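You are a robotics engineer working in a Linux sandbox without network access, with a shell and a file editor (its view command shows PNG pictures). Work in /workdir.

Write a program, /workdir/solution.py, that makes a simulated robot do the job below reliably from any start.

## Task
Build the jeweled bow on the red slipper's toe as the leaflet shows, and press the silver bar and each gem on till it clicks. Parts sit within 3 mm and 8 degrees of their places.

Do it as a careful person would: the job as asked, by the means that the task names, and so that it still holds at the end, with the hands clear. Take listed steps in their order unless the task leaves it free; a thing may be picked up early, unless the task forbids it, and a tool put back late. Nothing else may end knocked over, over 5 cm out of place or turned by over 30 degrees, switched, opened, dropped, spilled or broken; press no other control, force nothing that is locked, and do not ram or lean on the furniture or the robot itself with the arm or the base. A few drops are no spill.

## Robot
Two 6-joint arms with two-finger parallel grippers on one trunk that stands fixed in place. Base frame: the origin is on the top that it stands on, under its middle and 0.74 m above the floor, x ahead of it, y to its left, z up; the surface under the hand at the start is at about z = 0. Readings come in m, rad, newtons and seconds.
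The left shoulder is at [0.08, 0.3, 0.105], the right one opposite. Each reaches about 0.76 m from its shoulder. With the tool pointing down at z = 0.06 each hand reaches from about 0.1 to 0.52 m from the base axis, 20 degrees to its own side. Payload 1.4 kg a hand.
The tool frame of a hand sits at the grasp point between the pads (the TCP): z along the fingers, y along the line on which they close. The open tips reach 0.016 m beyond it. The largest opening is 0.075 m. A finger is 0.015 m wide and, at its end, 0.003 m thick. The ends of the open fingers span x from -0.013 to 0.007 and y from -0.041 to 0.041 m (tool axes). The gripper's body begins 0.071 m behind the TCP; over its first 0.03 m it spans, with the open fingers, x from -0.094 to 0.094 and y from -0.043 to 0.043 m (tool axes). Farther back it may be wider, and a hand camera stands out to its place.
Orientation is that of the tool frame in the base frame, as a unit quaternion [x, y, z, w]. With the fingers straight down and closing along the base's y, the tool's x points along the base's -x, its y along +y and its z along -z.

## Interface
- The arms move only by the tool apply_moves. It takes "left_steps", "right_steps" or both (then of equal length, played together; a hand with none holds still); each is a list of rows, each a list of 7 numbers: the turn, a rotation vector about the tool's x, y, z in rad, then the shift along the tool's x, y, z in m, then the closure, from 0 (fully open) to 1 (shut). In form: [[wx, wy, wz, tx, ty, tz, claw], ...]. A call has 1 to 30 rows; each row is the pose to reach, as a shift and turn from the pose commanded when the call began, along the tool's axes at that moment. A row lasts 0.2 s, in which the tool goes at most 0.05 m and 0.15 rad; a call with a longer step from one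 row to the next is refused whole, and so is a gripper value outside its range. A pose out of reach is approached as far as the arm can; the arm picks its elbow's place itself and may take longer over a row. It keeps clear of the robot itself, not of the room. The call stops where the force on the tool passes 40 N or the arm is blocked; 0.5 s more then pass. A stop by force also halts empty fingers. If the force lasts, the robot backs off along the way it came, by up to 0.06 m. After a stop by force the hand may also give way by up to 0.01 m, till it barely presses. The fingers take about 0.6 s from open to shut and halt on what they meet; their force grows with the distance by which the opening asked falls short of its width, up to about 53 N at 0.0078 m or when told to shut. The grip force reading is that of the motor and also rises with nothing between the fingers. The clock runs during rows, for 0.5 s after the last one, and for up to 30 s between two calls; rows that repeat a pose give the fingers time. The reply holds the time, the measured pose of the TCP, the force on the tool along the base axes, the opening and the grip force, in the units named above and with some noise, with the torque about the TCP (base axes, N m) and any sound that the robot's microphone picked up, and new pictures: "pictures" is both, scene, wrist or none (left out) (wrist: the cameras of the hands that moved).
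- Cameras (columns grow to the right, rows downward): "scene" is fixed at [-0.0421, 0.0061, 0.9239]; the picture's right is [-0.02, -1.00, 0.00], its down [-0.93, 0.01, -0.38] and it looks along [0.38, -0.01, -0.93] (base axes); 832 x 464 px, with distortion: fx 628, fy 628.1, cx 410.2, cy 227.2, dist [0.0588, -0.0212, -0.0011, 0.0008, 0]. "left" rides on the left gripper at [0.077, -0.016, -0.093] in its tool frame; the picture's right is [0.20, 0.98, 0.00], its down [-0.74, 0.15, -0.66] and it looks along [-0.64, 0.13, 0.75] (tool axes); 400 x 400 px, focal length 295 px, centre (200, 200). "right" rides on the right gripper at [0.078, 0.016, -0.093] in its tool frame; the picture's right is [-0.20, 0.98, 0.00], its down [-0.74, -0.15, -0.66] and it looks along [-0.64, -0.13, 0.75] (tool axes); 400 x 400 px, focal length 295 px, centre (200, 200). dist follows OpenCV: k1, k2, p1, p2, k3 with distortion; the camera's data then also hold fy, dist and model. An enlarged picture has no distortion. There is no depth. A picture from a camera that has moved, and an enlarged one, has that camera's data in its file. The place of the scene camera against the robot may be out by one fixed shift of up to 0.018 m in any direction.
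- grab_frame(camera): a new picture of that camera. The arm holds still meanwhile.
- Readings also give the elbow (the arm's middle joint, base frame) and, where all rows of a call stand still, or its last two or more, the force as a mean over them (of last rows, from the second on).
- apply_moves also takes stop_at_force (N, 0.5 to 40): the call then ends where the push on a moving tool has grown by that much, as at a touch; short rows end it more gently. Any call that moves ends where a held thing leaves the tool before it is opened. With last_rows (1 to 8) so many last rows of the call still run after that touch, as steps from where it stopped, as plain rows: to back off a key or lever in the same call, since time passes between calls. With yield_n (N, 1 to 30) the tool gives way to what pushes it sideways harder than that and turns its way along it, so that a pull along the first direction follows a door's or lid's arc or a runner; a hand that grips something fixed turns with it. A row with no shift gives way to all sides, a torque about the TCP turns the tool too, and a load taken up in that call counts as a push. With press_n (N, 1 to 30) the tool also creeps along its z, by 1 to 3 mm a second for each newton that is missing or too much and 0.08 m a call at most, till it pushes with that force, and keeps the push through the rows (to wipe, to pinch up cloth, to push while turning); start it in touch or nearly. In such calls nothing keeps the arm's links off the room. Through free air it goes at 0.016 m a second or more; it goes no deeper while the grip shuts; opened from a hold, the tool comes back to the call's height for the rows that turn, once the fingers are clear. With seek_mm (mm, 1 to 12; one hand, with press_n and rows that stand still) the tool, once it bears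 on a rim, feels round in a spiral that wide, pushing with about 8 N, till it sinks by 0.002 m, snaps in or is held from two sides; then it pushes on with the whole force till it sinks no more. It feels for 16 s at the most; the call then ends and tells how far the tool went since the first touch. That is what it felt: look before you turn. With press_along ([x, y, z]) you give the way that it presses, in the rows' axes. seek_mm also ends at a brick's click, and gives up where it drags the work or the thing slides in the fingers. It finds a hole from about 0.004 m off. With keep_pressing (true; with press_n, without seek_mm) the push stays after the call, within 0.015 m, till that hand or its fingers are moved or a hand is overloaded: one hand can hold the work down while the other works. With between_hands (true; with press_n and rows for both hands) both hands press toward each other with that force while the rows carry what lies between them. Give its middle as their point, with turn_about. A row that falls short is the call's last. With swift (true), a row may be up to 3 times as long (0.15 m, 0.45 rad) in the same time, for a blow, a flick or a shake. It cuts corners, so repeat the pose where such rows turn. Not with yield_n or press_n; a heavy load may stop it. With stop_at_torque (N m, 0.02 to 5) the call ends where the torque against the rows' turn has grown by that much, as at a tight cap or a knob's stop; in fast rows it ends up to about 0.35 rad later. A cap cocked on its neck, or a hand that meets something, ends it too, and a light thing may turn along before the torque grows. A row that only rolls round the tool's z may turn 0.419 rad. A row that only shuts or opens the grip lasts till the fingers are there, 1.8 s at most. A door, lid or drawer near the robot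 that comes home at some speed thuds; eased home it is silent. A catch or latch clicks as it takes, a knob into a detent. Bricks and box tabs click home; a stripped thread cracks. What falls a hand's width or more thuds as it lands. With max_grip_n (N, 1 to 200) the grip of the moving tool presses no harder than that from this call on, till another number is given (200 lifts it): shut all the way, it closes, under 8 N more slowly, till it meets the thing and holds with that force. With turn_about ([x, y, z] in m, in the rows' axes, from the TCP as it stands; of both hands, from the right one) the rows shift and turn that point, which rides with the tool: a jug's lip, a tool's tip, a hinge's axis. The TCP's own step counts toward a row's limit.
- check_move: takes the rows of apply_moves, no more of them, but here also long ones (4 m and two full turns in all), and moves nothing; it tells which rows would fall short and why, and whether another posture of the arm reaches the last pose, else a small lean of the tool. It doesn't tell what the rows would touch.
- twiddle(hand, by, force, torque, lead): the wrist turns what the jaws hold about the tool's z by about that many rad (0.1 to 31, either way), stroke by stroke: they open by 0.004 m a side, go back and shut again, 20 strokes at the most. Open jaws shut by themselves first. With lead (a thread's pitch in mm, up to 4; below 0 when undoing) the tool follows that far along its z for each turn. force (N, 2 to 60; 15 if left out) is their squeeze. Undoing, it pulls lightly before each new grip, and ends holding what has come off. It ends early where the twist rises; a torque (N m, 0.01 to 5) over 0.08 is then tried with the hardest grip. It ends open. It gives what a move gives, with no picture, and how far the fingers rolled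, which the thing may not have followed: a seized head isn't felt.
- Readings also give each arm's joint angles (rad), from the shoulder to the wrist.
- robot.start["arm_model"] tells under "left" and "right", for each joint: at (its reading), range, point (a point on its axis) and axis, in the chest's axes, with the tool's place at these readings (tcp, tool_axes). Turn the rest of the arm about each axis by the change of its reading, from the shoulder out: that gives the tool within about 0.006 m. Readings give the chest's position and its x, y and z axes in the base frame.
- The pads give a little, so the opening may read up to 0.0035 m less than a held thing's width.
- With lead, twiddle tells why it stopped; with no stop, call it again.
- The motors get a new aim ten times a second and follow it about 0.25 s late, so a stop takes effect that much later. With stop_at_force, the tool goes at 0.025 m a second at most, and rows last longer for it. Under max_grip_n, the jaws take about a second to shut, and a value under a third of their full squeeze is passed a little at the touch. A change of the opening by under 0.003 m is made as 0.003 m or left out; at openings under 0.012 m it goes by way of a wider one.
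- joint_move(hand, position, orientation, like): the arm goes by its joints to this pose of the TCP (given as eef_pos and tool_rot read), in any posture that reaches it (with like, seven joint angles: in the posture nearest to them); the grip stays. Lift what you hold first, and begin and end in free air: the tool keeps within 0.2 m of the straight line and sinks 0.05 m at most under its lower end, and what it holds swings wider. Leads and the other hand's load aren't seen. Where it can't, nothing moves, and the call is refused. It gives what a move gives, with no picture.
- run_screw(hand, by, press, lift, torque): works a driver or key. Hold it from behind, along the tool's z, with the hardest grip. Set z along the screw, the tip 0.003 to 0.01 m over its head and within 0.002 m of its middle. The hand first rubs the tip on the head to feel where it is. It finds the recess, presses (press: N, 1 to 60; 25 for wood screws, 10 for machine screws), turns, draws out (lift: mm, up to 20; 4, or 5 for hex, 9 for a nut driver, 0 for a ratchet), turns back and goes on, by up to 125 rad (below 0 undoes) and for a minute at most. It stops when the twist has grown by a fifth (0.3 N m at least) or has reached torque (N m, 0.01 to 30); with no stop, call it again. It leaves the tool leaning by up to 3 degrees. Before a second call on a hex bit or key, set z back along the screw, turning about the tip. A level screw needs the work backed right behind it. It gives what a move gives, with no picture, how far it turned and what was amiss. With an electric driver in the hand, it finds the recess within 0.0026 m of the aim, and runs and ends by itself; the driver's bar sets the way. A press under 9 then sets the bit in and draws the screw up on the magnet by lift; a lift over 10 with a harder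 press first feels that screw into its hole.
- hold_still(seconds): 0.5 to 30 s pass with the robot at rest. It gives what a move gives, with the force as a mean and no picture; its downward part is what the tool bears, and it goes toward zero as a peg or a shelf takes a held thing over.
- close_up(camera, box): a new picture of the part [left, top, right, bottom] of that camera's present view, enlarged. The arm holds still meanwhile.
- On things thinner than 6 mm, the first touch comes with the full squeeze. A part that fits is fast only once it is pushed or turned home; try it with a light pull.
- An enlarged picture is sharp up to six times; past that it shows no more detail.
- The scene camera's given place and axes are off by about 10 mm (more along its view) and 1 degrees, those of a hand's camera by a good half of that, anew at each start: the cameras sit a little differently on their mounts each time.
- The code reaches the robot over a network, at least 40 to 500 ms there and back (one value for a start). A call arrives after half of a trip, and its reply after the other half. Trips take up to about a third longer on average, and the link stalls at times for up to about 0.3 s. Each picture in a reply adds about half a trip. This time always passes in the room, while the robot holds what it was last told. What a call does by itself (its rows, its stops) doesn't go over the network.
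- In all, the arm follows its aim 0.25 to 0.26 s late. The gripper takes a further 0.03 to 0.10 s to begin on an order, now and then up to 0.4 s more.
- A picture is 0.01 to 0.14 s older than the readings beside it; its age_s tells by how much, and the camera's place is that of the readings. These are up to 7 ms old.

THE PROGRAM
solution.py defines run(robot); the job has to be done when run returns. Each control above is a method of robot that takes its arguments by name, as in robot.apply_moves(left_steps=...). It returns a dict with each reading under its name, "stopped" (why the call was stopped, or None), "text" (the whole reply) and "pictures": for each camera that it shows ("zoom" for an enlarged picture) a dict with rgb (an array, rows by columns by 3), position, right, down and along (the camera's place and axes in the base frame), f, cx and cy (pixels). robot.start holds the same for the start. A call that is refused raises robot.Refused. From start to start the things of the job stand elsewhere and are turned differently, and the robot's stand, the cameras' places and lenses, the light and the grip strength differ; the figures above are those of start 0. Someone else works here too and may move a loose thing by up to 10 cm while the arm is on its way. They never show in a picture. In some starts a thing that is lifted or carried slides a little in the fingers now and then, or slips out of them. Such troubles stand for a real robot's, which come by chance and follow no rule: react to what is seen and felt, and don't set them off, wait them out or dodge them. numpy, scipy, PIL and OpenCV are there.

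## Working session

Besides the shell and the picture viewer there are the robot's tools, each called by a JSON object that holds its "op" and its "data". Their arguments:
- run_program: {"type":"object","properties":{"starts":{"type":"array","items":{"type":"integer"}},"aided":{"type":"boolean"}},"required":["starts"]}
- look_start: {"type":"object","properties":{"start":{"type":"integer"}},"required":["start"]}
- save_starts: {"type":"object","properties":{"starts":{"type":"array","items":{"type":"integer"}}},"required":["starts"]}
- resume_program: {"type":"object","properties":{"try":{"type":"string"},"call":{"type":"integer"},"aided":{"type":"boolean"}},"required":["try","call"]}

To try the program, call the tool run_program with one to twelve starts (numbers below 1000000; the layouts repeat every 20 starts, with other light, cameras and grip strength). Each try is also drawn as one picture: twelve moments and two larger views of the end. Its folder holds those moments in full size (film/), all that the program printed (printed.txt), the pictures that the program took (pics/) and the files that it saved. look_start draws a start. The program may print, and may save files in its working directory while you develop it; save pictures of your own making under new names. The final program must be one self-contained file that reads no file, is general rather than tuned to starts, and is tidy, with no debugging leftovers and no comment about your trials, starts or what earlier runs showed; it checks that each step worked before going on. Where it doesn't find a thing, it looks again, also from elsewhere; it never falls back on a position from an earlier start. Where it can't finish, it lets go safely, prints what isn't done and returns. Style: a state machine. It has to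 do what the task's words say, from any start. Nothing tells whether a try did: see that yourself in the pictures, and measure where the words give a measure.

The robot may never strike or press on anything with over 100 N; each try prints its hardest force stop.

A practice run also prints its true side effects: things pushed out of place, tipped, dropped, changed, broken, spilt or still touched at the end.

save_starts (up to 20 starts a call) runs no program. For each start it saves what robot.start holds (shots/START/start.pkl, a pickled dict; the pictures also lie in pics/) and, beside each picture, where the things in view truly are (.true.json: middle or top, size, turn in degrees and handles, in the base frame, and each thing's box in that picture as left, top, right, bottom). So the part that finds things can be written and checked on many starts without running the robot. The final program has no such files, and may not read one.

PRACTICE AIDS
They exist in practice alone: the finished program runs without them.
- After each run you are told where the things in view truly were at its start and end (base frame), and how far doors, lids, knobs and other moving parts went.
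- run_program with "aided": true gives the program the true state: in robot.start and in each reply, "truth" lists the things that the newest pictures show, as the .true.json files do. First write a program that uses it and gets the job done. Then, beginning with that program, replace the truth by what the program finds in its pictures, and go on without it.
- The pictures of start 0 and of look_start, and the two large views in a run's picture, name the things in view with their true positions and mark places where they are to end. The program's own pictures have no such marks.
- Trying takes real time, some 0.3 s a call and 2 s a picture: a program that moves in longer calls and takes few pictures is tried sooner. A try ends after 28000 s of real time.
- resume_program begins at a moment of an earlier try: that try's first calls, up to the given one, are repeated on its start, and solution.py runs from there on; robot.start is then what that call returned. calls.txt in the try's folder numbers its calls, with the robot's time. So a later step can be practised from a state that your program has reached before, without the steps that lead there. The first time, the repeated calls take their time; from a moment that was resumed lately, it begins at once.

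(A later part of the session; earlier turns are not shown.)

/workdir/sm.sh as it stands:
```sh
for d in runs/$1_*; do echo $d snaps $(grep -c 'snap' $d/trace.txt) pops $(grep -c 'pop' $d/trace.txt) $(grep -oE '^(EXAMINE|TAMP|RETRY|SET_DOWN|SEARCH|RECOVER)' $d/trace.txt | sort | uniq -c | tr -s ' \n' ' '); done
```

{"op": "run_program", "data": {"starts": [2100,2101,2102,2103,2104,2105,2106,2107,2108,2109,2110,2111]}}

```text
start 2100: the program ran to its end; ended at 517 s after 215 calls; force stops 0; side effects: none; picture: runs/045_start2100/film.png
truly, at the start (base frame, m): ribbon tail piece middle [0.295, 0.135, 0.023], turned -90.0 degrees; large bow middle [0.425, 0.2, 0.024], turned -90.0 degrees; small bow middle [0.435, -0.18, 0.023], turned -90.0 degrees; setting bar middle [0.31, 0.23, 0.024], turned 0.0 degrees; square gem middle [0.361, -0.061, 0.018], turned 27.0 degrees; round gem middle [0.225, -0.272, 0.006], turned -150.0 degrees; round gem middle [0.267, -0.159, 0.021], turned 159.0 degrees; round gem middle [0.477, -0.252, 0.018], turned -75.0 degrees; round gem middle [0.471, 0.075, 0.018], turned 159.0 degrees; bow leaflet middle [0.614, 0.104, 0.133], turned -86.0 degrees; flat glitter slipper middle [0.36, 0.01, 0.048], turned -90.0 degrees; bow work board middle [0.36, 0.01, 0.014], turned -90.0 degrees
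truly, at the end (base frame, m): ribbon tail piece middle [0.277, 0.013, 0.064], turned -91.0 degrees; large bow middle [0.297, 0.012, 0.07], turned 89.0 degrees; small bow middle [0.297, 0.012, 0.077], turned -91.0 degrees; setting bar middle [0.297, 0.012, 0.085], turned -91.0 degrees; square gem middle [0.297, 0.012, 0.092], turned -1.0 degrees; round gem middle [0.297, 0.032, 0.092], turned -105.0 degrees; round gem middle [0.296, -0.007, 0.092], turned -136.0 degrees; round gem middle [0.296, -0.025, 0.092], turned -76.0 degrees; round gem middle [0.297, 0.049, 0.092], turned -16.0 degrees; flat glitter slipper middle [0.359, 0.011, 0.048], turned -91.0 degrees; bow work board middle [0.36, 0.01, 0.014], turned -90.0 degrees; bow leaflet middle [0.614, 0.104, 0.133], turned -86.0 degrees

start 2101: the program ran to its end; ended at 609 s after 266 calls; force stops 0; side effects: none; picture: runs/045_start2101/film.png
truly, at the start (base frame, m): ribbon tail piece middle [0.295, 0.285, 0.023], turned -90.0 degrees; large bow middle [0.425, 0.35, 0.024], turned -90.0 degrees; small bow middle [0.435, -0.03, 0.023], turned -90.0 degrees; setting bar middle [0.31, 0.38, 0.024], turned 0.0 degrees; square gem middle [0.464, 0.072, 0.018], turned -28.0 degrees; round gem middle [0.374, -0.11, 0.018], turned 36.0 degrees; round gem middle [0.256, -0.074, 0.021], turned 160.0 degrees; round gem middle [0.232, -0.037, 0.006], turned -79.0 degrees; round gem middle [0.376, 0.034, 0.018], turned 90.0 degrees; flat glitter slipper middle [0.36, 0.16, 0.048], turned -90.0 degrees; bow work board middle [0.36, 0.16, 0.014], turned -90.0 degrees; bow leaflet middle [0.611, 0.13, 0.133], turned -92.0 degrees
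truly, at the end (base frame, m): ribbon tail piece middle [0.279, 0.156, 0.064], turned -89.0 degrees; large bow middle [0.299, 0.157, 0.07], turned 91.0 degrees; small bow middle [0.299, 0.157, 0.077], turned -89.0 degrees; setting bar middle [0.299, 0.157, 0.085], turned -89.0 degrees; square gem middle [0.299, 0.157, 0.092], turned -89.0 degrees; round gem middle [0.298, 0.177, 0.092], turned -13.0 degrees; round gem middle [0.299, 0.138, 0.092], turned 45.0 degrees; round gem middle [0.299, 0.12, 0.092], turned -105.0 degrees; round gem middle [0.298, 0.194, 0.092], turned -105.0 degrees; flat glitter slipper middle [0.361, 0.158, 0.048], turned -89.0 degrees; bow work board middle [0.36, 0.16, 0.014], turned -90.0 degrees; bow leaflet middle [0.611, 0.13, 0.133], turned -92.0 degrees

start 2102: the program ran to its end; ended at 485 s after 222 calls; force stops 0; side effects: none; picture: runs/045_start2102/film.png
truly, at the start (base frame, m): ribbon tail piece middle [0.295, 0.335, 0.023], turned -90.0 degrees; large bow middle [0.425, 0.4, 0.024], turned -90.0 degrees; small bow middle [0.435, 0.02, 0.023], turned -90.0 degrees; setting bar middle [0.31, 0.43, 0.024], turned 0.0 degrees; square gem middle [0.409, 0.286, 0.018], turned -69.0 degrees; round gem middle [0.293, -0.042, 0.021], turned -75.0 degrees; round gem middle [0.233, -0.019, 0.006], turned -88.0 degrees; flat glitter slipper middle [0.36, 0.21, 0.048], turned -90.0 degrees; bow work board middle [0.36, 0.21, 0.014], turned -90.0 degrees; bow leaflet middle [0.607, 0.225, 0.133], turned -86.0 degrees
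truly, at the end (base frame, m): ribbon tail piece middle [0.278, 0.211, 0.064], turned -92.0 degrees; large bow middle [0.298, 0.211, 0.07], turned -90.0 degrees; small bow middle [0.298, 0.211, 0.077], turned -92.0 degrees; setting bar middle [0.298, 0.211, 0.085], turned -91.0 degrees; square gem middle [0.298, 0.211, 0.092], turned -2.0 degrees; round gem middle [0.298, 0.192, 0.092], turned -47.0 degrees; round gem middle [0.299, 0.231, 0.092], turned -107.0 degrees; round gem middle [0.299, 0.248, 0.092], turned -166.0 degrees; round gem middle [0.297, 0.174, 0.092], turned -137.0 degrees; flat glitter slipper middle [0.36, 0.21, 0.048], turned -91.0 degrees; bow work board middle [0.36, 0.21, 0.014], turned -90.0 degrees; bow leaflet middle [0.607, 0.225, 0.133], turned -86.0 degrees

start 2103: the program ran to its end; ended at 469 s after 197 calls; force stops 0; side effects: none; picture: runs/045_start2103/film.png
truly, at the start (base frame, m): ribbon tail piece middle [0.195, 0.435, 0.023], turned -90.0 degrees; large bow middle [0.325, 0.5, 0.024], turned -90.0 degrees; small bow middle [0.335, 0.12, 0.023], turned -90.0 degrees; setting bar middle [0.21, 0.53, 0.024], turned 0.0 degrees; square gem middle [0.242, 0.189, 0.021], turned 122.0 degrees; round gem middle [0.212, 0.069, 0.021], turned 155.0 degrees; round gem middle [0.093, 0.127, 0.006], turned 58.0 degrees; round gem middle [0.3, 0.017, 0.006], turned -155.0 degrees; round gem middle [0.369, 0.381, 0.018], turned -95.0 degrees; bow leaflet middle [0.501, 0.324, 0.133], turned -89.0 degrees; flat glitter slipper middle [0.26, 0.31, 0.048], turned -90.0 degrees; bow work board middle [0.26, 0.31, 0.014], turned -90.0 degrees
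truly, at the end (base frame, m): ribbon tail piece middle [0.181, 0.311, 0.064], turned -92.0 degrees; large bow middle [0.202, 0.311, 0.07], turned -91.0 degrees; small bow middle [0.202, 0.311, 0.077], turned 89.0 degrees; setting bar middle [0.201, 0.311, 0.085], turned 89.0 degrees; square gem middle [0.201, 0.311, 0.092], turned -91.0 degrees; round gem middle [0.201, 0.291, 0.092], turned 14.0 degrees; round gem middle [0.202, 0.33, 0.092], turned -45.0 degrees; round gem middle [0.201, 0.274, 0.092], turned -166.0 degrees; round gem middle [0.202, 0.348, 0.092], turned -106.0 degrees; flat glitter slipper middle [0.263, 0.31, 0.048], turned -91.0 degrees; bow work board middle [0.26, 0.31, 0.014], turned -90.0 degrees; bow leaflet middle [0.501, 0.324, 0.133], turned -89.0 degrees

start 2104: the program ran to its end; ended at 672 s after 261 calls; force stops 0; side effects: none; picture: runs/045_start2104/film.png
truly, at the start (base frame, m): ribbon tail piece middle [0.295, 0.435, 0.023], turned -90.0 degrees; large bow middle [0.425, 0.5, 0.024], turned -90.0 degrees; small bow middle [0.435, 0.12, 0.023], turned -90.0 degrees; setting bar middle [0.31, 0.53, 0.024], turned 0.0 degrees; square gem middle [0.496, 0.146, 0.006], turned 159.0 degrees; round gem middle [0.421, 0.044, 0.018], turned 162.0 degrees; round gem middle [0.404, 0.39, 0.018], turned -85.0 degrees; flat glitter slipper middle [0.36, 0.31, 0.048], turned -90.0 degrees; bow work board middle [0.36, 0.31, 0.014], turned -90.0 degrees
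truly, at the end (base frame, m): ribbon tail piece middle [0.276, 0.308, 0.064], turned -90.0 degrees; large bow middle [0.296, 0.309, 0.07], turned -89.0 degrees; small bow middle [0.296, 0.309, 0.077], turned -89.0 degrees; setting bar middle [0.296, 0.309, 0.085], turned -91.0 degrees; square gem middle [0.296, 0.309, 0.092], turned 179.0 degrees; round gem middle [0.295, 0.289, 0.092], turned 134.0 degrees; round gem middle [0.296, 0.328, 0.092], turned -17.0 degrees; round gem middle [0.295, 0.272, 0.092], turned -135.0 degrees; round gem middle [0.296, 0.346, 0.092], turned 74.0 degrees; flat glitter slipper middle [0.358, 0.309, 0.048], turned -90.0 degrees; bow work board middle [0.36, 0.31, 0.014], turned -90.0 degrees

start 2105: the program ran to its end; ended at 615 s after 248 calls; force stops 0; side effects: none; picture: runs/045_start2105/film.png
truly, at the start (base frame, m): ribbon tail piece middle [0.245, 0.335, 0.023], turned -90.0 degrees; large bow middle [0.375, 0.4, 0.024], turned -90.0 degrees; small bow middle [0.385, 0.02, 0.023], turned -90.0 degrees; setting bar middle [0.26, 0.43, 0.024], turned 0.0 degrees; square gem middle [0.373, 0.31, 0.018], turned 18.0 degrees; round gem middle [0.327, -0.043, 0.018], turned -29.0 degrees; round gem middle [0.22, 0.119, 0.02], turned -125.0 degrees; round gem middle [0.314, 0.272, 0.018], turned -60.0 degrees; flat glitter slipper middle [0.31, 0.21, 0.048], turned -90.0 degrees; bow work board middle [0.31, 0.21, 0.014], turned -90.0 degrees; bow leaflet middle [0.559, 0.336, 0.133], turned -93.0 degrees
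truly, at the end (base frame, m): ribbon tail piece middle [0.229, 0.21, 0.064], turned -90.0 degrees; large bow middle [0.249, 0.21, 0.07], turned -90.0 degrees; small bow middle [0.249, 0.21, 0.077], turned -90.0 degrees; setting bar middle [0.248, 0.21, 0.085], turned -91.0 degrees; square gem middle [0.248, 0.21, 0.092], turned -91.0 degrees; round gem middle [0.248, 0.19, 0.092], turned -167.0 degrees; round gem middle [0.249, 0.229, 0.092], turned 13.0 degrees; round gem middle [0.248, 0.173, 0.092], turned 134.0 degrees; round gem middle [0.249, 0.247, 0.092], turned 104.0 degrees; flat glitter slipper middle [0.311, 0.209, 0.048], turned -90.0 degrees; bow work board middle [0.31, 0.21, 0.014], turned -90.0 degrees; bow leaflet middle [0.559, 0.336, 0.133], turned -93.0 degrees

start 2106: the program ran to its end; ended at 557 s after 225 calls; force stops 0; side effects: none; picture: runs/045_start2106/film.png
truly, at the start (base frame, m): ribbon tail piece middle [0.245, 0.185, 0.023], turned -90.0 degrees; large bow middle [0.375, 0.25, 0.024], turned -90.0 degrees; small bow middle [0.385, -0.13, 0.023], turned -90.0 degrees; setting bar middle [0.26, 0.28, 0.024], turned 0.0 degrees; square gem middle [0.368, -0.052, 0.018], turned 178.0 degrees; round gem middle [0.192, -0.126, 0.018], turned -116.0 degrees; round gem middle [0.343, -0.196, 0.018], turned -43.0 degrees; round gem middle [0.182, -0.06, 0.006], turned 98.0 degrees; round gem middle [0.401, 0.167, 0.018], turned 60.0 degrees; bow leaflet middle [0.555, 0.119, 0.133], turned -91.0 degrees; flat glitter slipper middle [0.31, 0.06, 0.048], turned -90.0 degrees; bow work board middle [0.31, 0.06, 0.014], turned -90.0 degrees
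truly, at the end (base frame, m): ribbon tail piece middle [0.226, 0.059, 0.064], turned -89.0 degrees; large bow middle [0.246, 0.059, 0.07], turned 91.0 degrees; small bow middle [0.246, 0.059, 0.077], turned -89.0 degrees; setting bar middle [0.246, 0.059, 0.085], turned -90.0 degrees; square gem middle [0.246, 0.059, 0.092], turned -180.0 degrees; round gem middle [0.246, 0.039, 0.092], turned -45.0 degrees; round gem middle [0.246, 0.078, 0.092], turned -15.0 degrees; round gem middle [0.246, 0.022, 0.092], turned -45.0 degrees; round gem middle [0.246, 0.096, 0.092], turned 16.0 degrees; flat glitter slipper middle [0.308, 0.059, 0.048], turned -89.0 degrees; bow work board middle [0.31, 0.06, 0.014], turned -90.0 degrees; bow leaflet middle [0.555, 0.119, 0.133], turned -91.0 degrees

start 2107: the program ran to its end; ended at 604 s after 246 calls; force stops 0; side effects: none; picture: runs/045_start2107/film.png
truly, at the start (base frame, m): ribbon tail piece middle [0.295, 0.335, 0.023], turned -90.0 degrees; large bow middle [0.425, 0.4, 0.024], turned -90.0 degrees; small bow middle [0.435, 0.02, 0.023], turned -90.0 degrees; setting bar middle [0.31, 0.43, 0.024], turned 0.0 degrees; square gem middle [0.386, 0.127, 0.018], turned -86.0 degrees; round gem middle [0.268, 0.019, 0.021], turned 157.0 degrees; round gem middle [0.32, -0.018, 0.021], turned -66.0 degrees; round gem middle [0.395, -0.115, 0.006], turned -45.0 degrees; round gem middle [0.476, -0.003, 0.018], turned -168.0 degrees; flat glitter slipper middle [0.36, 0.21, 0.048], turned -90.0 degrees; bow work board middle [0.36, 0.21, 0.014], turned -90.0 degrees; bow leaflet middle [0.62, 0.23, 0.133], turned -88.0 degrees
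truly, at the end (base frame, m): ribbon tail piece middle [0.277, 0.208, 0.064], turned -89.0 degrees; large bow middle [0.297, 0.208, 0.07], turned -90.0 degrees; small bow middle [0.297, 0.208, 0.077], turned -90.0 degrees; setting bar middle [0.297, 0.209, 0.085], turned -90.0 degrees; square gem middle [0.297, 0.209, 0.092], turned 0.0 degrees; round gem middle [0.297, 0.189, 0.092], turned -165.0 degrees; round gem middle [0.297, 0.228, 0.092], turned 134.0 degrees; round gem middle [0.297, 0.246, 0.092], turned 75.0 degrees; round gem middle [0.297, 0.172, 0.092], turned -165.0 degrees; flat glitter slipper middle [0.359, 0.209, 0.048], turned -90.0 degrees; bow work board middle [0.36, 0.21, 0.014], turned -90.0 degrees; bow leaflet middle [0.62, 0.23, 0.133], turned -88.0 degrees

start 2108: the program ran to its end; ended at 646 s after 236 calls; force stops 0; side effects: none; picture: runs/045_start2108/film.png
truly, at the start (base frame, m): ribbon tail piece middle [0.195, 0.435, 0.023], turned -90.0 degrees; large bow middle [0.325, 0.5, 0.024], turned -90.0 degrees; small bow middle [0.335, 0.12, 0.023], turned -90.0 degrees; setting bar middle [0.21, 0.53, 0.024], turned 0.0 degrees; square gem middle [0.407, 0.121, 0.006], turned 12.0 degrees; round gem middle [0.272, 0.04, 0.018], turned 137.0 degrees; round gem middle [0.163, 0.085, 0.021], turned 157.0 degrees; round gem middle [0.18, 0.235, 0.018], turned -137.0 degrees; round gem middle [0.289, 0.243, 0.018], turned 135.0 degrees; bow leaflet middle [0.517, 0.297, 0.133], turned -91.0 degrees; flat glitter slipper middle [0.26, 0.31, 0.048], turned -90.0 degrees; bow work board middle [0.26, 0.31, 0.014], turned -90.0 degrees
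truly, at the end (base frame, m): ribbon tail piece middle [0.177, 0.311, 0.064], turned -91.0 degrees; large bow middle [0.196, 0.311, 0.07], turned -91.0 degrees; small bow middle [0.196, 0.311, 0.077], turned 89.0 degrees; setting bar middle [0.196, 0.311, 0.085], turned 90.0 degrees; square gem middle [0.196, 0.311, 0.092], turned 179.0 degrees; round gem middle [0.196, 0.331, 0.092], turned -165.0 degrees; round gem middle [0.196, 0.292, 0.092], turned 44.0 degrees; round gem middle [0.196, 0.274, 0.092], turned -136.0 degrees; round gem middle [0.196, 0.348, 0.092], turned -45.0 degrees; flat glitter slipper middle [0.258, 0.31, 0.048], turned -91.0 degrees; bow work board middle [0.26, 0.31, 0.014], turned -90.0 degrees; bow leaflet middle [0.517, 0.297, 0.133], turned -91.0 degrees

start 2109: the program ran to its end; ended at 432 s after 196 calls; force stops 0; side effects: none; picture: runs/045_start2109/film.png
truly, at the start (base frame, m): ribbon tail piece middle [0.295, 0.385, 0.023], turned -90.0 degrees; large bow middle [0.425, 0.45, 0.024], turned -90.0 degrees; small bow middle [0.435, 0.07, 0.023], turned -90.0 degrees; setting bar middle [0.31, 0.48, 0.024], turned 0.0 degrees; square gem middle [0.341, 0.157, 0.021], turned -26.0 degrees; round gem middle [0.292, -0.012, 0.018], turned 65.0 degrees; round gem middle [0.285, 0.173, 0.018], turned 119.0 degrees; round gem middle [0.259, 0.111, 0.021], turned -95.0 degrees; round gem middle [0.369, 0.347, 0.018], turned 110.0 degrees; flat glitter slipper middle [0.36, 0.26, 0.048], turned -90.0 degrees; bow work board middle [0.36, 0.26, 0.014], turned -90.0 degrees; bow leaflet middle [0.619, 0.347, 0.133], turned -90.0 degrees
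truly, at the end (base frame, m): ribbon tail piece middle [0.276, 0.258, 0.064], turned -88.0 degrees; large bow middle [0.296, 0.259, 0.07], turned -89.0 degrees; small bow middle [0.296, 0.259, 0.077], turned -89.0 degrees; setting bar middle [0.296, 0.259, 0.085], turned -91.0 degrees; square gem middle [0.296, 0.259, 0.092], turned -91.0 degrees; round gem middle [0.296, 0.24, 0.092], turned 134.0 degrees; round gem middle [0.297, 0.279, 0.092], turned -76.0 degrees; round gem middle [0.296, 0.222, 0.092], turned -136.0 degrees; round gem middle [0.297, 0.296, 0.092], turned 45.0 degrees; flat glitter slipper middle [0.358, 0.26, 0.048], turned -90.0 degrees; bow work board middle [0.36, 0.26, 0.014], turned -90.0 degrees; bow leaflet middle [0.619, 0.347, 0.133], turned -90.0 degrees

start 2110: the program ran to its end; ended at 496 s after 222 calls; force stops 0; side effects: none; picture: runs/045_start2110/film.png
truly, at the start (base frame, m): ribbon tail piece middle [0.295, 0.335, 0.023], turned -90.0 degrees; large bow middle [0.425, 0.4, 0.024], turned -90.0 degrees; small bow middle [0.435, 0.02, 0.023], turned -90.0 degrees; setting bar middle [0.31, 0.43, 0.024], turned 0.0 degrees; square gem middle [0.396, 0.102, 0.018], turned 90.0 degrees; round gem middle [0.439, -0.069, 0.018], turned 4.0 degrees; round gem middle [0.329, -0.121, 0.006], turned 179.0 degrees; round gem middle [0.233, 0.007, 0.006], turned -100.0 degrees; round gem middle [0.313, 0.103, 0.021], turned -117.0 degrees; flat glitter slipper middle [0.36, 0.21, 0.048], turned -90.0 degrees; bow work board middle [0.36, 0.21, 0.014], turned -90.0 degrees; bow leaflet middle [0.621, 0.251, 0.133], turned -92.0 degrees
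truly, at the end (base frame, m): ribbon tail piece middle [0.278, 0.208, 0.064], turned -90.0 degrees; large bow middle [0.298, 0.208, 0.07], turned -90.0 degrees; small bow middle [0.298, 0.208, 0.077], turned -90.0 degrees; setting bar middle [0.298, 0.209, 0.085], turned -90.0 degrees; square gem middle [0.298, 0.209, 0.092], turned 180.0 degrees; round gem middle [0.298, 0.228, 0.092], turned 15.0 degrees; round gem middle [0.298, 0.189, 0.092], turned 30.0 degrees; round gem middle [0.298, 0.172, 0.092], turned -15.0 degrees; round gem middle [0.298, 0.246, 0.092], turned 75.0 degrees; flat glitter slipper middle [0.36, 0.209, 0.048], turned -90.0 degrees; bow work board middle [0.36, 0.21, 0.014], turned -90.0 degrees; bow leaflet middle [0.621, 0.251, 0.133], turned -92.0 degrees

start 2111: the program ran to its end; ended at 616 s after 243 calls; force stops 0; side effects: none; picture: runs/045_start2111/film.png
truly, at the start (base frame, m): ribbon tail piece middle [0.245, 0.435, 0.023], turned -90.0 degrees; small bow middle [0.385, 0.12, 0.023], turned -90.0 degrees; setting bar middle [0.26, 0.53, 0.024], turned 0.0 degrees; square gem middle [0.326, 0.171, 0.019], turned -40.0 degrees; round gem middle [0.211, 0.134, 0.021], turned 93.0 degrees; round gem middle [0.207, 0.227, 0.018], turned -169.0 degrees; round gem middle [0.199, 0.098, 0.02], turned 102.0 degrees; round gem middle [0.367, 0.214, 0.018], turned -11.0 degrees; flat glitter slipper middle [0.31, 0.31, 0.048], turned -90.0 degrees; bow work board middle [0.31, 0.31, 0.014], turned -90.0 degrees
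truly, at the end (base frame, m): ribbon tail piece middle [0.228, 0.307, 0.064], turned -90.0 degrees; large bow middle [0.248, 0.308, 0.07], turned -89.0 degrees; small bow middle [0.248, 0.308, 0.077], turned -89.0 degrees; setting bar middle [0.248, 0.308, 0.085], turned -89.0 degrees; square gem middle [0.248, 0.308, 0.092], turned 1.0 degrees; round gem middle [0.248, 0.288, 0.092], turned 45.0 degrees; round gem middle [0.247, 0.327, 0.092], turned 46.0 degrees; round gem middle [0.248, 0.271, 0.092], turned -15.0 degrees; round gem middle [0.247, 0.345, 0.092], turned 136.0 degrees; flat glitter slipper middle [0.31, 0.309, 0.048], turned -89.0 degrees; bow work board middle [0.31, 0.31, 0.014], turned -90.0 degrees
```

```bash
cd /workdir && sh sm.sh 045; grep -B3 -A3 '!!' runs/045_*/trace.txt | cut -c10-190 | head -70; cat runs/045_*/printed.txt
```

```text
runs/045_start2100 snaps 6 pops 0
runs/045_start2101 snaps 6 pops 0 3 SET_DOWN
runs/045_start2102 snaps 6 pops 0 1 EXAMINE 1 SET_DOWN 1 TAMP
runs/045_start2103 snaps 6 pops 0
runs/045_start2104 snaps 6 pops 0 1 EXAMINE 3 SET_DOWN 1 TAMP
runs/045_start2105 snaps 6 pops 0 3 SET_DOWN
runs/045_start2106 snaps 6 pops 0 1 SET_DOWN
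runs/045_start2107 snaps 6 pops 0 7 SEARCH 2 SET_DOWN
runs/045_start2108 snaps 6 pops 0 2 SET_DOWN
runs/045_start2109 snaps 6 pops 0
runs/045_start2110 snaps 7 pops 1 2 EXAMINE 2 TAMP
runs/045_start2111 snaps 6 pops 0 2 SEARCH 2 SET_DOWN
```

{"op": "run_program", "data": {"starts": [2112,2113,2114,2115,2116,2117,2118,2119,2124,2125,2135,2136]}}

```text
start 2112: the program ran to its end; ended at 822 s after 310 calls; force stops 0; side effects: none; picture: runs/046_start2112/film.png
truly, at the start (base frame, m): ribbon tail piece middle [0.245, 0.435, 0.023], turned -90.0 degrees; large bow middle [0.375, 0.5, 0.024], turned -90.0 degrees; small bow middle [0.385, 0.12, 0.023], turned -90.0 degrees; setting bar middle [0.26, 0.53, 0.024], turned 0.0 degrees; square gem middle [0.362, 0.211, 0.018], turned -93.0 degrees; round gem middle [0.219, 0.134, 0.021], turned 55.0 degrees; round gem middle [0.179, 0.075, 0.006], turned -68.0 degrees; round gem middle [0.215, 0.044, 0.018], turned 5.0 degrees; round gem middle [0.312, 0.183, 0.021], turned 132.0 degrees; flat glitter slipper middle [0.31, 0.31, 0.048], turned -90.0 degrees; bow work board middle [0.31, 0.31, 0.014], turned -90.0 degrees; bow leaflet middle [0.559, 0.264, 0.133], turned -87.0 degrees
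truly, at the end (base frame, m): ribbon tail piece middle [0.229, 0.31, 0.064], turned -90.0 degrees; large bow middle [0.249, 0.31, 0.07], turned -90.0 degrees; small bow middle [0.249, 0.31, 0.077], turned -90.0 degrees; setting bar middle [0.249, 0.31, 0.085], turned -90.0 degrees; square gem middle [0.249, 0.31, 0.092], turned -1.0 degrees; round gem middle [0.249, 0.291, 0.092], turned 104.0 degrees; round gem middle [0.249, 0.33, 0.092], turned -165.0 degrees; round gem middle [0.249, 0.347, 0.092], turned -165.0 degrees; round gem middle [0.249, 0.273, 0.092], turned 14.0 degrees; flat glitter slipper middle [0.311, 0.311, 0.048], turned -90.0 degrees; bow work board middle [0.31, 0.31, 0.014], turned -90.0 degrees; bow leaflet middle [0.559, 0.264, 0.133], turned -87.0 degrees
Setback: the red gem does not click
Setback: the red gem does not lie in its seat

start 2113: the program ran to its end; ended at 593 s after 258 calls; force stops 0; side effects: none; picture: runs/046_start2113/film.png
truly, at the start (base frame, m): ribbon tail piece middle [0.295, 0.335, 0.023], turned -90.0 degrees; large bow middle [0.425, 0.4, 0.024], turned -90.0 degrees; small bow middle [0.435, 0.02, 0.023], turned -90.0 degrees; setting bar middle [0.31, 0.43, 0.024], turned 0.0 degrees; square gem middle [0.351, 0.031, 0.021], turned 41.0 degrees; round gem middle [0.389, -0.025, 0.018], turned -8.0 degrees; round gem middle [0.402, -0.129, 0.006], turned 6.0 degrees; round gem middle [0.225, -0.061, 0.006], turned 57.0 degrees; round gem middle [0.511, 0.123, 0.007], turned 127.0 degrees; flat glitter slipper middle [0.36, 0.21, 0.048], turned -90.0 degrees; bow work board middle [0.36, 0.21, 0.014], turned -90.0 degrees; bow leaflet middle [0.615, 0.158, 0.133], turned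 -91.0 degrees
truly, at the end (base frame, m): ribbon tail piece middle [0.278, 0.208, 0.064], turned -90.0 degrees; large bow middle [0.298, 0.208, 0.07], turned -90.0 degrees; small bow middle [0.298, 0.208, 0.077], turned -90.0 degrees; setting bar middle [0.298, 0.208, 0.085], turned -90.0 degrees; square gem middle [0.298, 0.208, 0.092], turned 0.0 degrees; round gem middle [0.298, 0.228, 0.092], turned 14.0 degrees; round gem middle [0.297, 0.189, 0.092], turned -46.0 degrees; round gem middle [0.297, 0.171, 0.092], turned 135.0 degrees; round gem middle [0.298, 0.245, 0.092], turned -14.0 degrees; flat glitter slipper middle [0.36, 0.208, 0.048], turned -90.0 degrees; bow work board middle [0.36, 0.21, 0.014], turned -90.0 degrees; bow leaflet middle [0.615, 0.158, 0.133], turned -91.0 degrees

start 2114: the program ran to its end; ended at 470 s after 196 calls; force stops 0; side effects: none; picture: runs/046_start2114/film.png
truly, at the start (base frame, m): ribbon tail piece middle [0.295, 0.385, 0.023], turned -90.0 degrees; large bow middle [0.425, 0.45, 0.024], turned -90.0 degrees; small bow middle [0.435, 0.07, 0.023], turned -90.0 degrees; setting bar middle [0.31, 0.48, 0.024], turned 0.0 degrees; square gem middle [0.381, 0.101, 0.018], turned -11.0 degrees; round gem middle [0.292, 0.179, 0.018], turned -29.0 degrees; round gem middle [0.28, 0.017, 0.021], turned 87.0 degrees; round gem middle [0.45, -0.001, 0.018], turned -1.0 degrees; round gem middle [0.413, 0.358, 0.018], turned 12.0 degrees; flat glitter slipper middle [0.36, 0.26, 0.048], turned -90.0 degrees; bow work board middle [0.36, 0.26, 0.014], turned -90.0 degrees; bow leaflet middle [0.601, 0.294, 0.133], turned -91.0 degrees
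truly, at the end (base frame, m): ribbon tail piece middle [0.277, 0.258, 0.064], turned -91.0 degrees; large bow middle [0.296, 0.258, 0.07], turned -91.0 degrees; small bow middle [0.297, 0.258, 0.077], turned -91.0 degrees; setting bar middle [0.296, 0.257, 0.085], turned -90.0 degrees; square gem middle [0.296, 0.257, 0.092], turned -91.0 degrees; round gem middle [0.296, 0.238, 0.092], turned -15.0 degrees; round gem middle [0.297, 0.277, 0.092], turned 165.0 degrees; round gem middle [0.296, 0.22, 0.092], turned 14.0 degrees; round gem middle [0.297, 0.294, 0.092], turned 45.0 degrees; flat glitter slipper middle [0.359, 0.258, 0.048], turned -90.0 degrees; bow work board middle [0.36, 0.26, 0.014], turned -90.0 degrees; bow leaflet middle [0.601, 0.294, 0.133], turned -91.0 degrees

start 2115: the program ran to its end; ended at 842 s after 317 calls; force stops 0; side effects: none; picture: runs/046_start2115/film.png
truly, at the start (base frame, m): ribbon tail piece middle [0.245, 0.435, 0.023], turned -90.0 degrees; large bow middle [0.375, 0.5, 0.024], turned -90.0 degrees; small bow middle [0.385, 0.12, 0.023], turned -90.0 degrees; setting bar middle [0.26, 0.53, 0.024], turned 0.0 degrees; square gem middle [0.458, 0.251, 0.006], turned 177.0 degrees; round gem middle [0.201, 0.178, 0.02], turned -109.0 degrees; round gem middle [0.211, 0.219, 0.02], turned -82.0 degrees; round gem middle [0.237, 0.107, 0.021], turned -109.0 degrees; round gem middle [0.451, 0.481, 0.006], turned 75.0 degrees; flat glitter slipper middle [0.31, 0.31, 0.048], turned -90.0 degrees; bow work board middle [0.31, 0.31, 0.014], turned -90.0 degrees
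truly, at the end (base frame, m): ribbon tail piece middle [0.23, 0.31, 0.064], turned -90.0 degrees; large bow middle [0.25, 0.31, 0.07], turned -90.0 degrees; small bow middle [0.25, 0.311, 0.077], turned -90.0 degrees; setting bar middle [0.25, 0.31, 0.085], turned -90.0 degrees; square gem middle [0.25, 0.31, 0.092], turned 0.0 degrees; round gem middle [0.25, 0.291, 0.092], turned 164.0 degrees; round gem middle [0.25, 0.33, 0.092], turned 45.0 degrees; round gem middle [0.249, 0.273, 0.092], turned -46.0 degrees; round gem middle [0.25, 0.347, 0.092], turned 164.0 degrees; flat glitter slipper middle [0.312, 0.31, 0.048], turned -90.0 degrees; bow work board middle [0.31, 0.31, 0.014], turned -90.0 degrees

start 2116: the program ran to its end; ended at 491 s after 209 calls; force stops 0; side effects: none; picture: runs/046_start2116/film.png
truly, at the start (base frame, m): ribbon tail piece middle [0.195, 0.385, 0.023], turned -90.0 degrees; large bow middle [0.325, 0.45, 0.024], turned -90.0 degrees; small bow middle [0.335, 0.07, 0.023], turned -90.0 degrees; setting bar middle [0.21, 0.48, 0.024], turned 0.0 degrees; square gem middle [0.234, 0.128, 0.021], turned 143.0 degrees; round gem middle [0.148, 0.005, 0.018], turned 55.0 degrees; round gem middle [0.165, 0.058, 0.021], turned 165.0 degrees; round gem middle [0.322, -0.003, 0.018], turned -25.0 degrees; round gem middle [0.249, 0.349, 0.018], turned -149.0 degrees; flat glitter slipper middle [0.26, 0.26, 0.048], turned -90.0 degrees; bow work board middle [0.26, 0.26, 0.014], turned -90.0 degrees
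truly, at the end (base frame, m): ribbon tail piece middle [0.177, 0.259, 0.064], turned -90.0 degrees; large bow middle [0.197, 0.259, 0.07], turned 90.0 degrees; small bow middle [0.197, 0.259, 0.077], turned -89.0 degrees; setting bar middle [0.197, 0.258, 0.085], turned -90.0 degrees; square gem middle [0.197, 0.258, 0.092], turned 91.0 degrees; round gem middle [0.196, 0.278, 0.092], turned -72.0 degrees; round gem middle [0.197, 0.239, 0.092], turned 45.0 degrees; round gem middle [0.197, 0.221, 0.092], turned -74.0 degrees; round gem middle [0.196, 0.295, 0.092], turned 135.0 degrees; flat glitter slipper middle [0.259, 0.258, 0.048], turned -90.0 degrees; bow work board middle [0.26, 0.26, 0.014], turned -90.0 degrees

start 2117: the program ran to its end; ended at 542 s after 239 calls; force stops 0; side effects: none; picture: runs/046_start2117/film.png
truly, at the start (base frame, m): ribbon tail piece middle [0.295, 0.435, 0.023], turned -90.0 degrees; large bow middle [0.425, 0.5, 0.024], turned -90.0 degrees; small bow middle [0.435, 0.12, 0.023], turned -90.0 degrees; setting bar middle [0.31, 0.53, 0.024], turned 0.0 degrees; square gem middle [0.331, 0.228, 0.018], turned 46.0 degrees; round gem middle [0.426, -0.025, 0.006], turned 43.0 degrees; round gem middle [0.257, 0.172, 0.021], turned -114.0 degrees; round gem middle [0.373, 0.008, 0.006], turned 135.0 degrees; round gem middle [0.365, 0.384, 0.018], turned -128.0 degrees; flat glitter slipper middle [0.36, 0.31, 0.048], turned -90.0 degrees; bow work board middle [0.36, 0.31, 0.014], turned -90.0 degrees
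truly, at the end (base frame, m): ribbon tail piece middle [0.279, 0.309, 0.064], turned -90.0 degrees; large bow middle [0.299, 0.309, 0.07], turned -90.0 degrees; small bow middle [0.299, 0.309, 0.077], turned -90.0 degrees; setting bar middle [0.299, 0.31, 0.085], turned -90.0 degrees; square gem middle [0.299, 0.31, 0.092], turned 0.0 degrees; round gem middle [0.299, 0.329, 0.092], turned 105.0 degrees; round gem middle [0.298, 0.29, 0.092], turned 134.0 degrees; round gem middle [0.298, 0.273, 0.092], turned 74.0 degrees; round gem middle [0.299, 0.347, 0.092], turned 15.0 degrees; flat glitter slipper middle [0.361, 0.31, 0.048], turned -90.0 degrees; bow work board middle [0.36, 0.31, 0.014], turned -90.0 degrees
Setback: the green gem is not where it was

start 2118: the program ran to its end; ended at 509 s after 204 calls; force stops 0; side effects: none; picture: runs/046_start2118/film.png
truly, at the start (base frame, m): ribbon tail piece middle [0.245, 0.285, 0.023], turned -90.0 degrees; large bow middle [0.375, 0.35, 0.024], turned -90.0 degrees; small bow middle [0.385, -0.03, 0.023], turned -90.0 degrees; setting bar middle [0.26, 0.38, 0.024], turned 0.0 degrees; square gem middle [0.361, 0.073, 0.018], turned -108.0 degrees; round gem middle [0.193, -0.02, 0.018], turned 57.0 degrees; round gem middle [0.235, -0.058, 0.021], turned 127.0 degrees; round gem middle [0.261, -0.103, 0.018], turned 77.0 degrees; round gem middle [0.427, 0.001, 0.018], turned 28.0 degrees; flat glitter slipper middle [0.31, 0.16, 0.048], turned -90.0 degrees; bow work board middle [0.31, 0.16, 0.014], turned -90.0 degrees; bow leaflet middle [0.571, 0.08, 0.133], turned -88.0 degrees
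truly, at the end (base frame, m): ribbon tail piece middle [0.226, 0.159, 0.064], turned -89.0 degrees; large bow middle [0.246, 0.159, 0.07], turned 90.0 degrees; small bow middle [0.246, 0.159, 0.077], turned -90.0 degrees; setting bar middle [0.246, 0.159, 0.085], turned -90.0 degrees; square gem middle [0.246, 0.159, 0.092], turned -90.0 degrees; round gem middle [0.246, 0.178, 0.092], turned -105.0 degrees; round gem middle [0.246, 0.139, 0.092], turned 164.0 degrees; round gem middle [0.246, 0.196, 0.092], turned 134.0 degrees; round gem middle [0.246, 0.122, 0.092], turned -136.0 degrees; flat glitter slipper middle [0.308, 0.159, 0.048], turned -90.0 degrees; bow work board middle [0.31, 0.16, 0.014], turned -90.0 degrees; bow leaflet middle [0.571, 0.08, 0.133], turned -88.0 degrees

start 2119: the program ran to its end; ended at 473 s after 208 calls; force stops 0; side effects: none; picture: runs/046_start2119/film.png
truly, at the start (base frame, m): ribbon tail piece middle [0.295, 0.335, 0.023], turned -90.0 degrees; large bow middle [0.425, 0.4, 0.024], turned -90.0 degrees; small bow middle [0.435, 0.02, 0.023], turned -90.0 degrees; setting bar middle [0.31, 0.43, 0.024], turned 0.0 degrees; square gem middle [0.398, 0.097, 0.018], turned -144.0 degrees; round gem middle [0.428, -0.091, 0.006], turned -49.0 degrees; round gem middle [0.386, -0.039, 0.018], turned 149.0 degrees; round gem middle [0.346, -0.02, 0.021], turned -70.0 degrees; round gem middle [0.413, 0.315, 0.018], turned -64.0 degrees; flat glitter slipper middle [0.36, 0.21, 0.048], turned -90.0 degrees; bow work board middle [0.36, 0.21, 0.014], turned -90.0 degrees; bow leaflet middle [0.606, 0.26, 0.133], turned -87.0 degrees
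truly, at the end (base frame, m): ribbon tail piece middle [0.279, 0.211, 0.064], turned -91.0 degrees; large bow middle [0.299, 0.21, 0.07], turned -91.0 degrees; small bow middle [0.298, 0.21, 0.077], turned -91.0 degrees; setting bar middle [0.299, 0.21, 0.085], turned -91.0 degrees; square gem middle [0.299, 0.21, 0.092], turned 179.0 degrees; round gem middle [0.298, 0.191, 0.092], turned -77.0 degrees; round gem middle [0.299, 0.23, 0.092], turned -166.0 degrees; round gem middle [0.298, 0.173, 0.092], turned -136.0 degrees; round gem middle [0.299, 0.247, 0.092], turned 75.0 degrees; flat glitter slipper middle [0.361, 0.209, 0.048], turned -91.0 degrees; bow work board middle [0.36, 0.21, 0.014], turned -90.0 degrees; bow leaflet middle [0.606, 0.26, 0.133], turned -87.0 degrees

start 2124: the program ran to its end; ended at 587 s after 253 calls; force stops 0; side effects: none; picture: runs/046_start2124/film.png
truly, at the start (base frame, m): ribbon tail piece middle [0.295, 0.435, 0.023], turned -90.0 degrees; large bow middle [0.425, 0.5, 0.024], turned -90.0 degrees; small bow middle [0.435, 0.12, 0.023], turned -90.0 degrees; setting bar middle [0.31, 0.53, 0.024], turned 0.0 degrees; square gem middle [0.496, 0.146, 0.006], turned 159.0 degrees; round gem middle [0.231, 0.13, 0.006], turned 45.0 degrees; round gem middle [0.363, 0.036, 0.018], turned -132.0 degrees; round gem middle [0.421, 0.044, 0.018], turned 162.0 degrees; round gem middle [0.404, 0.39, 0.018], turned -85.0 degrees; flat glitter slipper middle [0.36, 0.31, 0.048], turned -90.0 degrees; bow work board middle [0.36, 0.31, 0.014], turned -90.0 degrees
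truly, at the end (base frame, m): ribbon tail piece middle [0.278, 0.308, 0.064], turned -90.0 degrees; large bow middle [0.298, 0.309, 0.07], turned -90.0 degrees; small bow middle [0.298, 0.309, 0.077], turned -90.0 degrees; setting bar middle [0.298, 0.309, 0.085], turned -91.0 degrees; square gem middle [0.298, 0.309, 0.092], turned -90.0 degrees; round gem middle [0.298, 0.289, 0.092], turned 133.0 degrees; round gem middle [0.299, 0.328, 0.092], turned -16.0 degrees; round gem middle [0.298, 0.272, 0.092], turned 164.0 degrees; round gem middle [0.299, 0.346, 0.092], turned 74.0 degrees; flat glitter slipper middle [0.36, 0.309, 0.048], turned -89.0 degrees; bow work board middle [0.36, 0.31, 0.014], turned -90.0 degrees

start 2125: the program ran to its end; ended at 616 s after 253 calls; force stops 0; side effects: none; picture: runs/046_start2125/film.png
truly, at the start (base frame, m): ribbon tail piece middle [0.245, 0.335, 0.023], turned -90.0 degrees; large bow middle [0.375, 0.4, 0.024], turned -90.0 degrees; small bow middle [0.385, 0.02, 0.023], turned -90.0 degrees; setting bar middle [0.26, 0.43, 0.024], turned 0.0 degrees; square gem middle [0.373, 0.31, 0.018], turned 18.0 degrees; round gem middle [0.327, -0.043, 0.018], turned -29.0 degrees; round gem middle [0.22, 0.119, 0.02], turned -125.0 degrees; round gem middle [0.314, 0.272, 0.018], turned -60.0 degrees; flat glitter slipper middle [0.31, 0.21, 0.048], turned -90.0 degrees; bow work board middle [0.31, 0.21, 0.014], turned -90.0 degrees; bow leaflet middle [0.559, 0.336, 0.133], turned -93.0 degrees
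truly, at the end (base frame, m): ribbon tail piece middle [0.228, 0.211, 0.064], turned -91.0 degrees; large bow middle [0.248, 0.211, 0.07], turned -92.0 degrees; small bow middle [0.248, 0.211, 0.077], turned -92.0 degrees; setting bar middle [0.248, 0.211, 0.085], turned -88.0 degrees; square gem middle [0.248, 0.211, 0.092], turned -88.0 degrees; round gem middle [0.249, 0.192, 0.092], turned -164.0 degrees; round gem middle [0.247, 0.231, 0.092], turned -163.0 degrees; round gem middle [0.249, 0.174, 0.092], turned 137.0 degrees; round gem middle [0.247, 0.248, 0.092], turned 107.0 degrees; flat glitter slipper middle [0.31, 0.21, 0.048], turned -91.0 degrees; bow work board middle [0.31, 0.21, 0.014], turned -90.0 degrees; bow leaflet middle [0.559, 0.336, 0.133], turned -93.0 degrees

start 2135: the program ran to its end; ended at 847 s after 344 calls; force stops 0; side effects: none; picture: runs/046_start2135/film.png
truly, at the start (base frame, m): ribbon tail piece middle [0.245, 0.435, 0.023], turned -90.0 degrees; large bow middle [0.375, 0.5, 0.024], turned -90.0 degrees; small bow middle [0.385, 0.12, 0.023], turned -90.0 degrees; setting bar middle [0.26, 0.53, 0.024], turned 0.0 degrees; square gem middle [0.458, 0.251, 0.006], turned 177.0 degrees; round gem middle [0.201, 0.178, 0.02], turned -109.0 degrees; round gem middle [0.211, 0.219, 0.02], turned -82.0 degrees; round gem middle [0.237, 0.107, 0.021], turned -109.0 degrees; round gem middle [0.451, 0.481, 0.006], turned 75.0 degrees; flat glitter slipper middle [0.31, 0.31, 0.048], turned -90.0 degrees; bow work board middle [0.31, 0.31, 0.014], turned -90.0 degrees
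truly, at the end (base frame, m): ribbon tail piece middle [0.227, 0.309, 0.064], turned -90.0 degrees; large bow middle [0.247, 0.309, 0.07], turned -90.0 degrees; small bow middle [0.247, 0.309, 0.077], turned -90.0 degrees; setting bar middle [0.247, 0.31, 0.085], turned -90.0 degrees; square gem middle [0.247, 0.31, 0.092], turned -1.0 degrees; round gem middle [0.247, 0.29, 0.092], turned 135.0 degrees; round gem middle [0.247, 0.329, 0.092], turned 75.0 degrees; round gem middle [0.247, 0.273, 0.092], turned 135.0 degrees; round gem middle [0.247, 0.347, 0.092], turned -75.0 degrees; flat glitter slipper middle [0.309, 0.31, 0.048], turned -90.0 degrees; bow work board middle [0.31, 0.31, 0.014], turned -90.0 degrees

start 2136: the program ran to its end; ended at 544 s after 218 calls; force stops 0; side effects: none; picture: runs/046_start2136/film.png
truly, at the start (base frame, m): ribbon tail piece middle [0.195, 0.385, 0.023], turned -90.0 degrees; large bow middle [0.325, 0.45, 0.024], turned -90.0 degrees; small bow middle [0.335, 0.07, 0.023], turned -90.0 degrees; setting bar middle [0.21, 0.48, 0.024], turned 0.0 degrees; square gem middle [0.234, 0.128, 0.021], turned 143.0 degrees; round gem middle [0.148, 0.005, 0.018], turned 55.0 degrees; round gem middle [0.165, 0.058, 0.021], turned 165.0 degrees; round gem middle [0.322, -0.003, 0.018], turned -25.0 degrees; round gem middle [0.249, 0.349, 0.018], turned -149.0 degrees; flat glitter slipper middle [0.26, 0.26, 0.048], turned -90.0 degrees; bow work board middle [0.26, 0.26, 0.014], turned -90.0 degrees
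truly, at the end (base frame, m): ribbon tail piece middle [0.18, 0.258, 0.064], turned -89.0 degrees; large bow middle [0.2, 0.259, 0.07], turned 90.0 degrees; small bow middle [0.2, 0.259, 0.077], turned -90.0 degrees; setting bar middle [0.2, 0.258, 0.085], turned -89.0 degrees; square gem middle [0.2, 0.258, 0.092], turned 90.0 degrees; round gem middle [0.2, 0.278, 0.092], turned 106.0 degrees; round gem middle [0.2, 0.239, 0.092], turned 46.0 degrees; round gem middle [0.2, 0.221, 0.092], turned -135.0 degrees; round gem middle [0.199, 0.295, 0.092], turned -164.0 degrees; flat glitter slipper middle [0.262, 0.259, 0.048], turned -89.0 degrees; bow work board middle [0.26, 0.26, 0.014], turned -90.0 degrees
```

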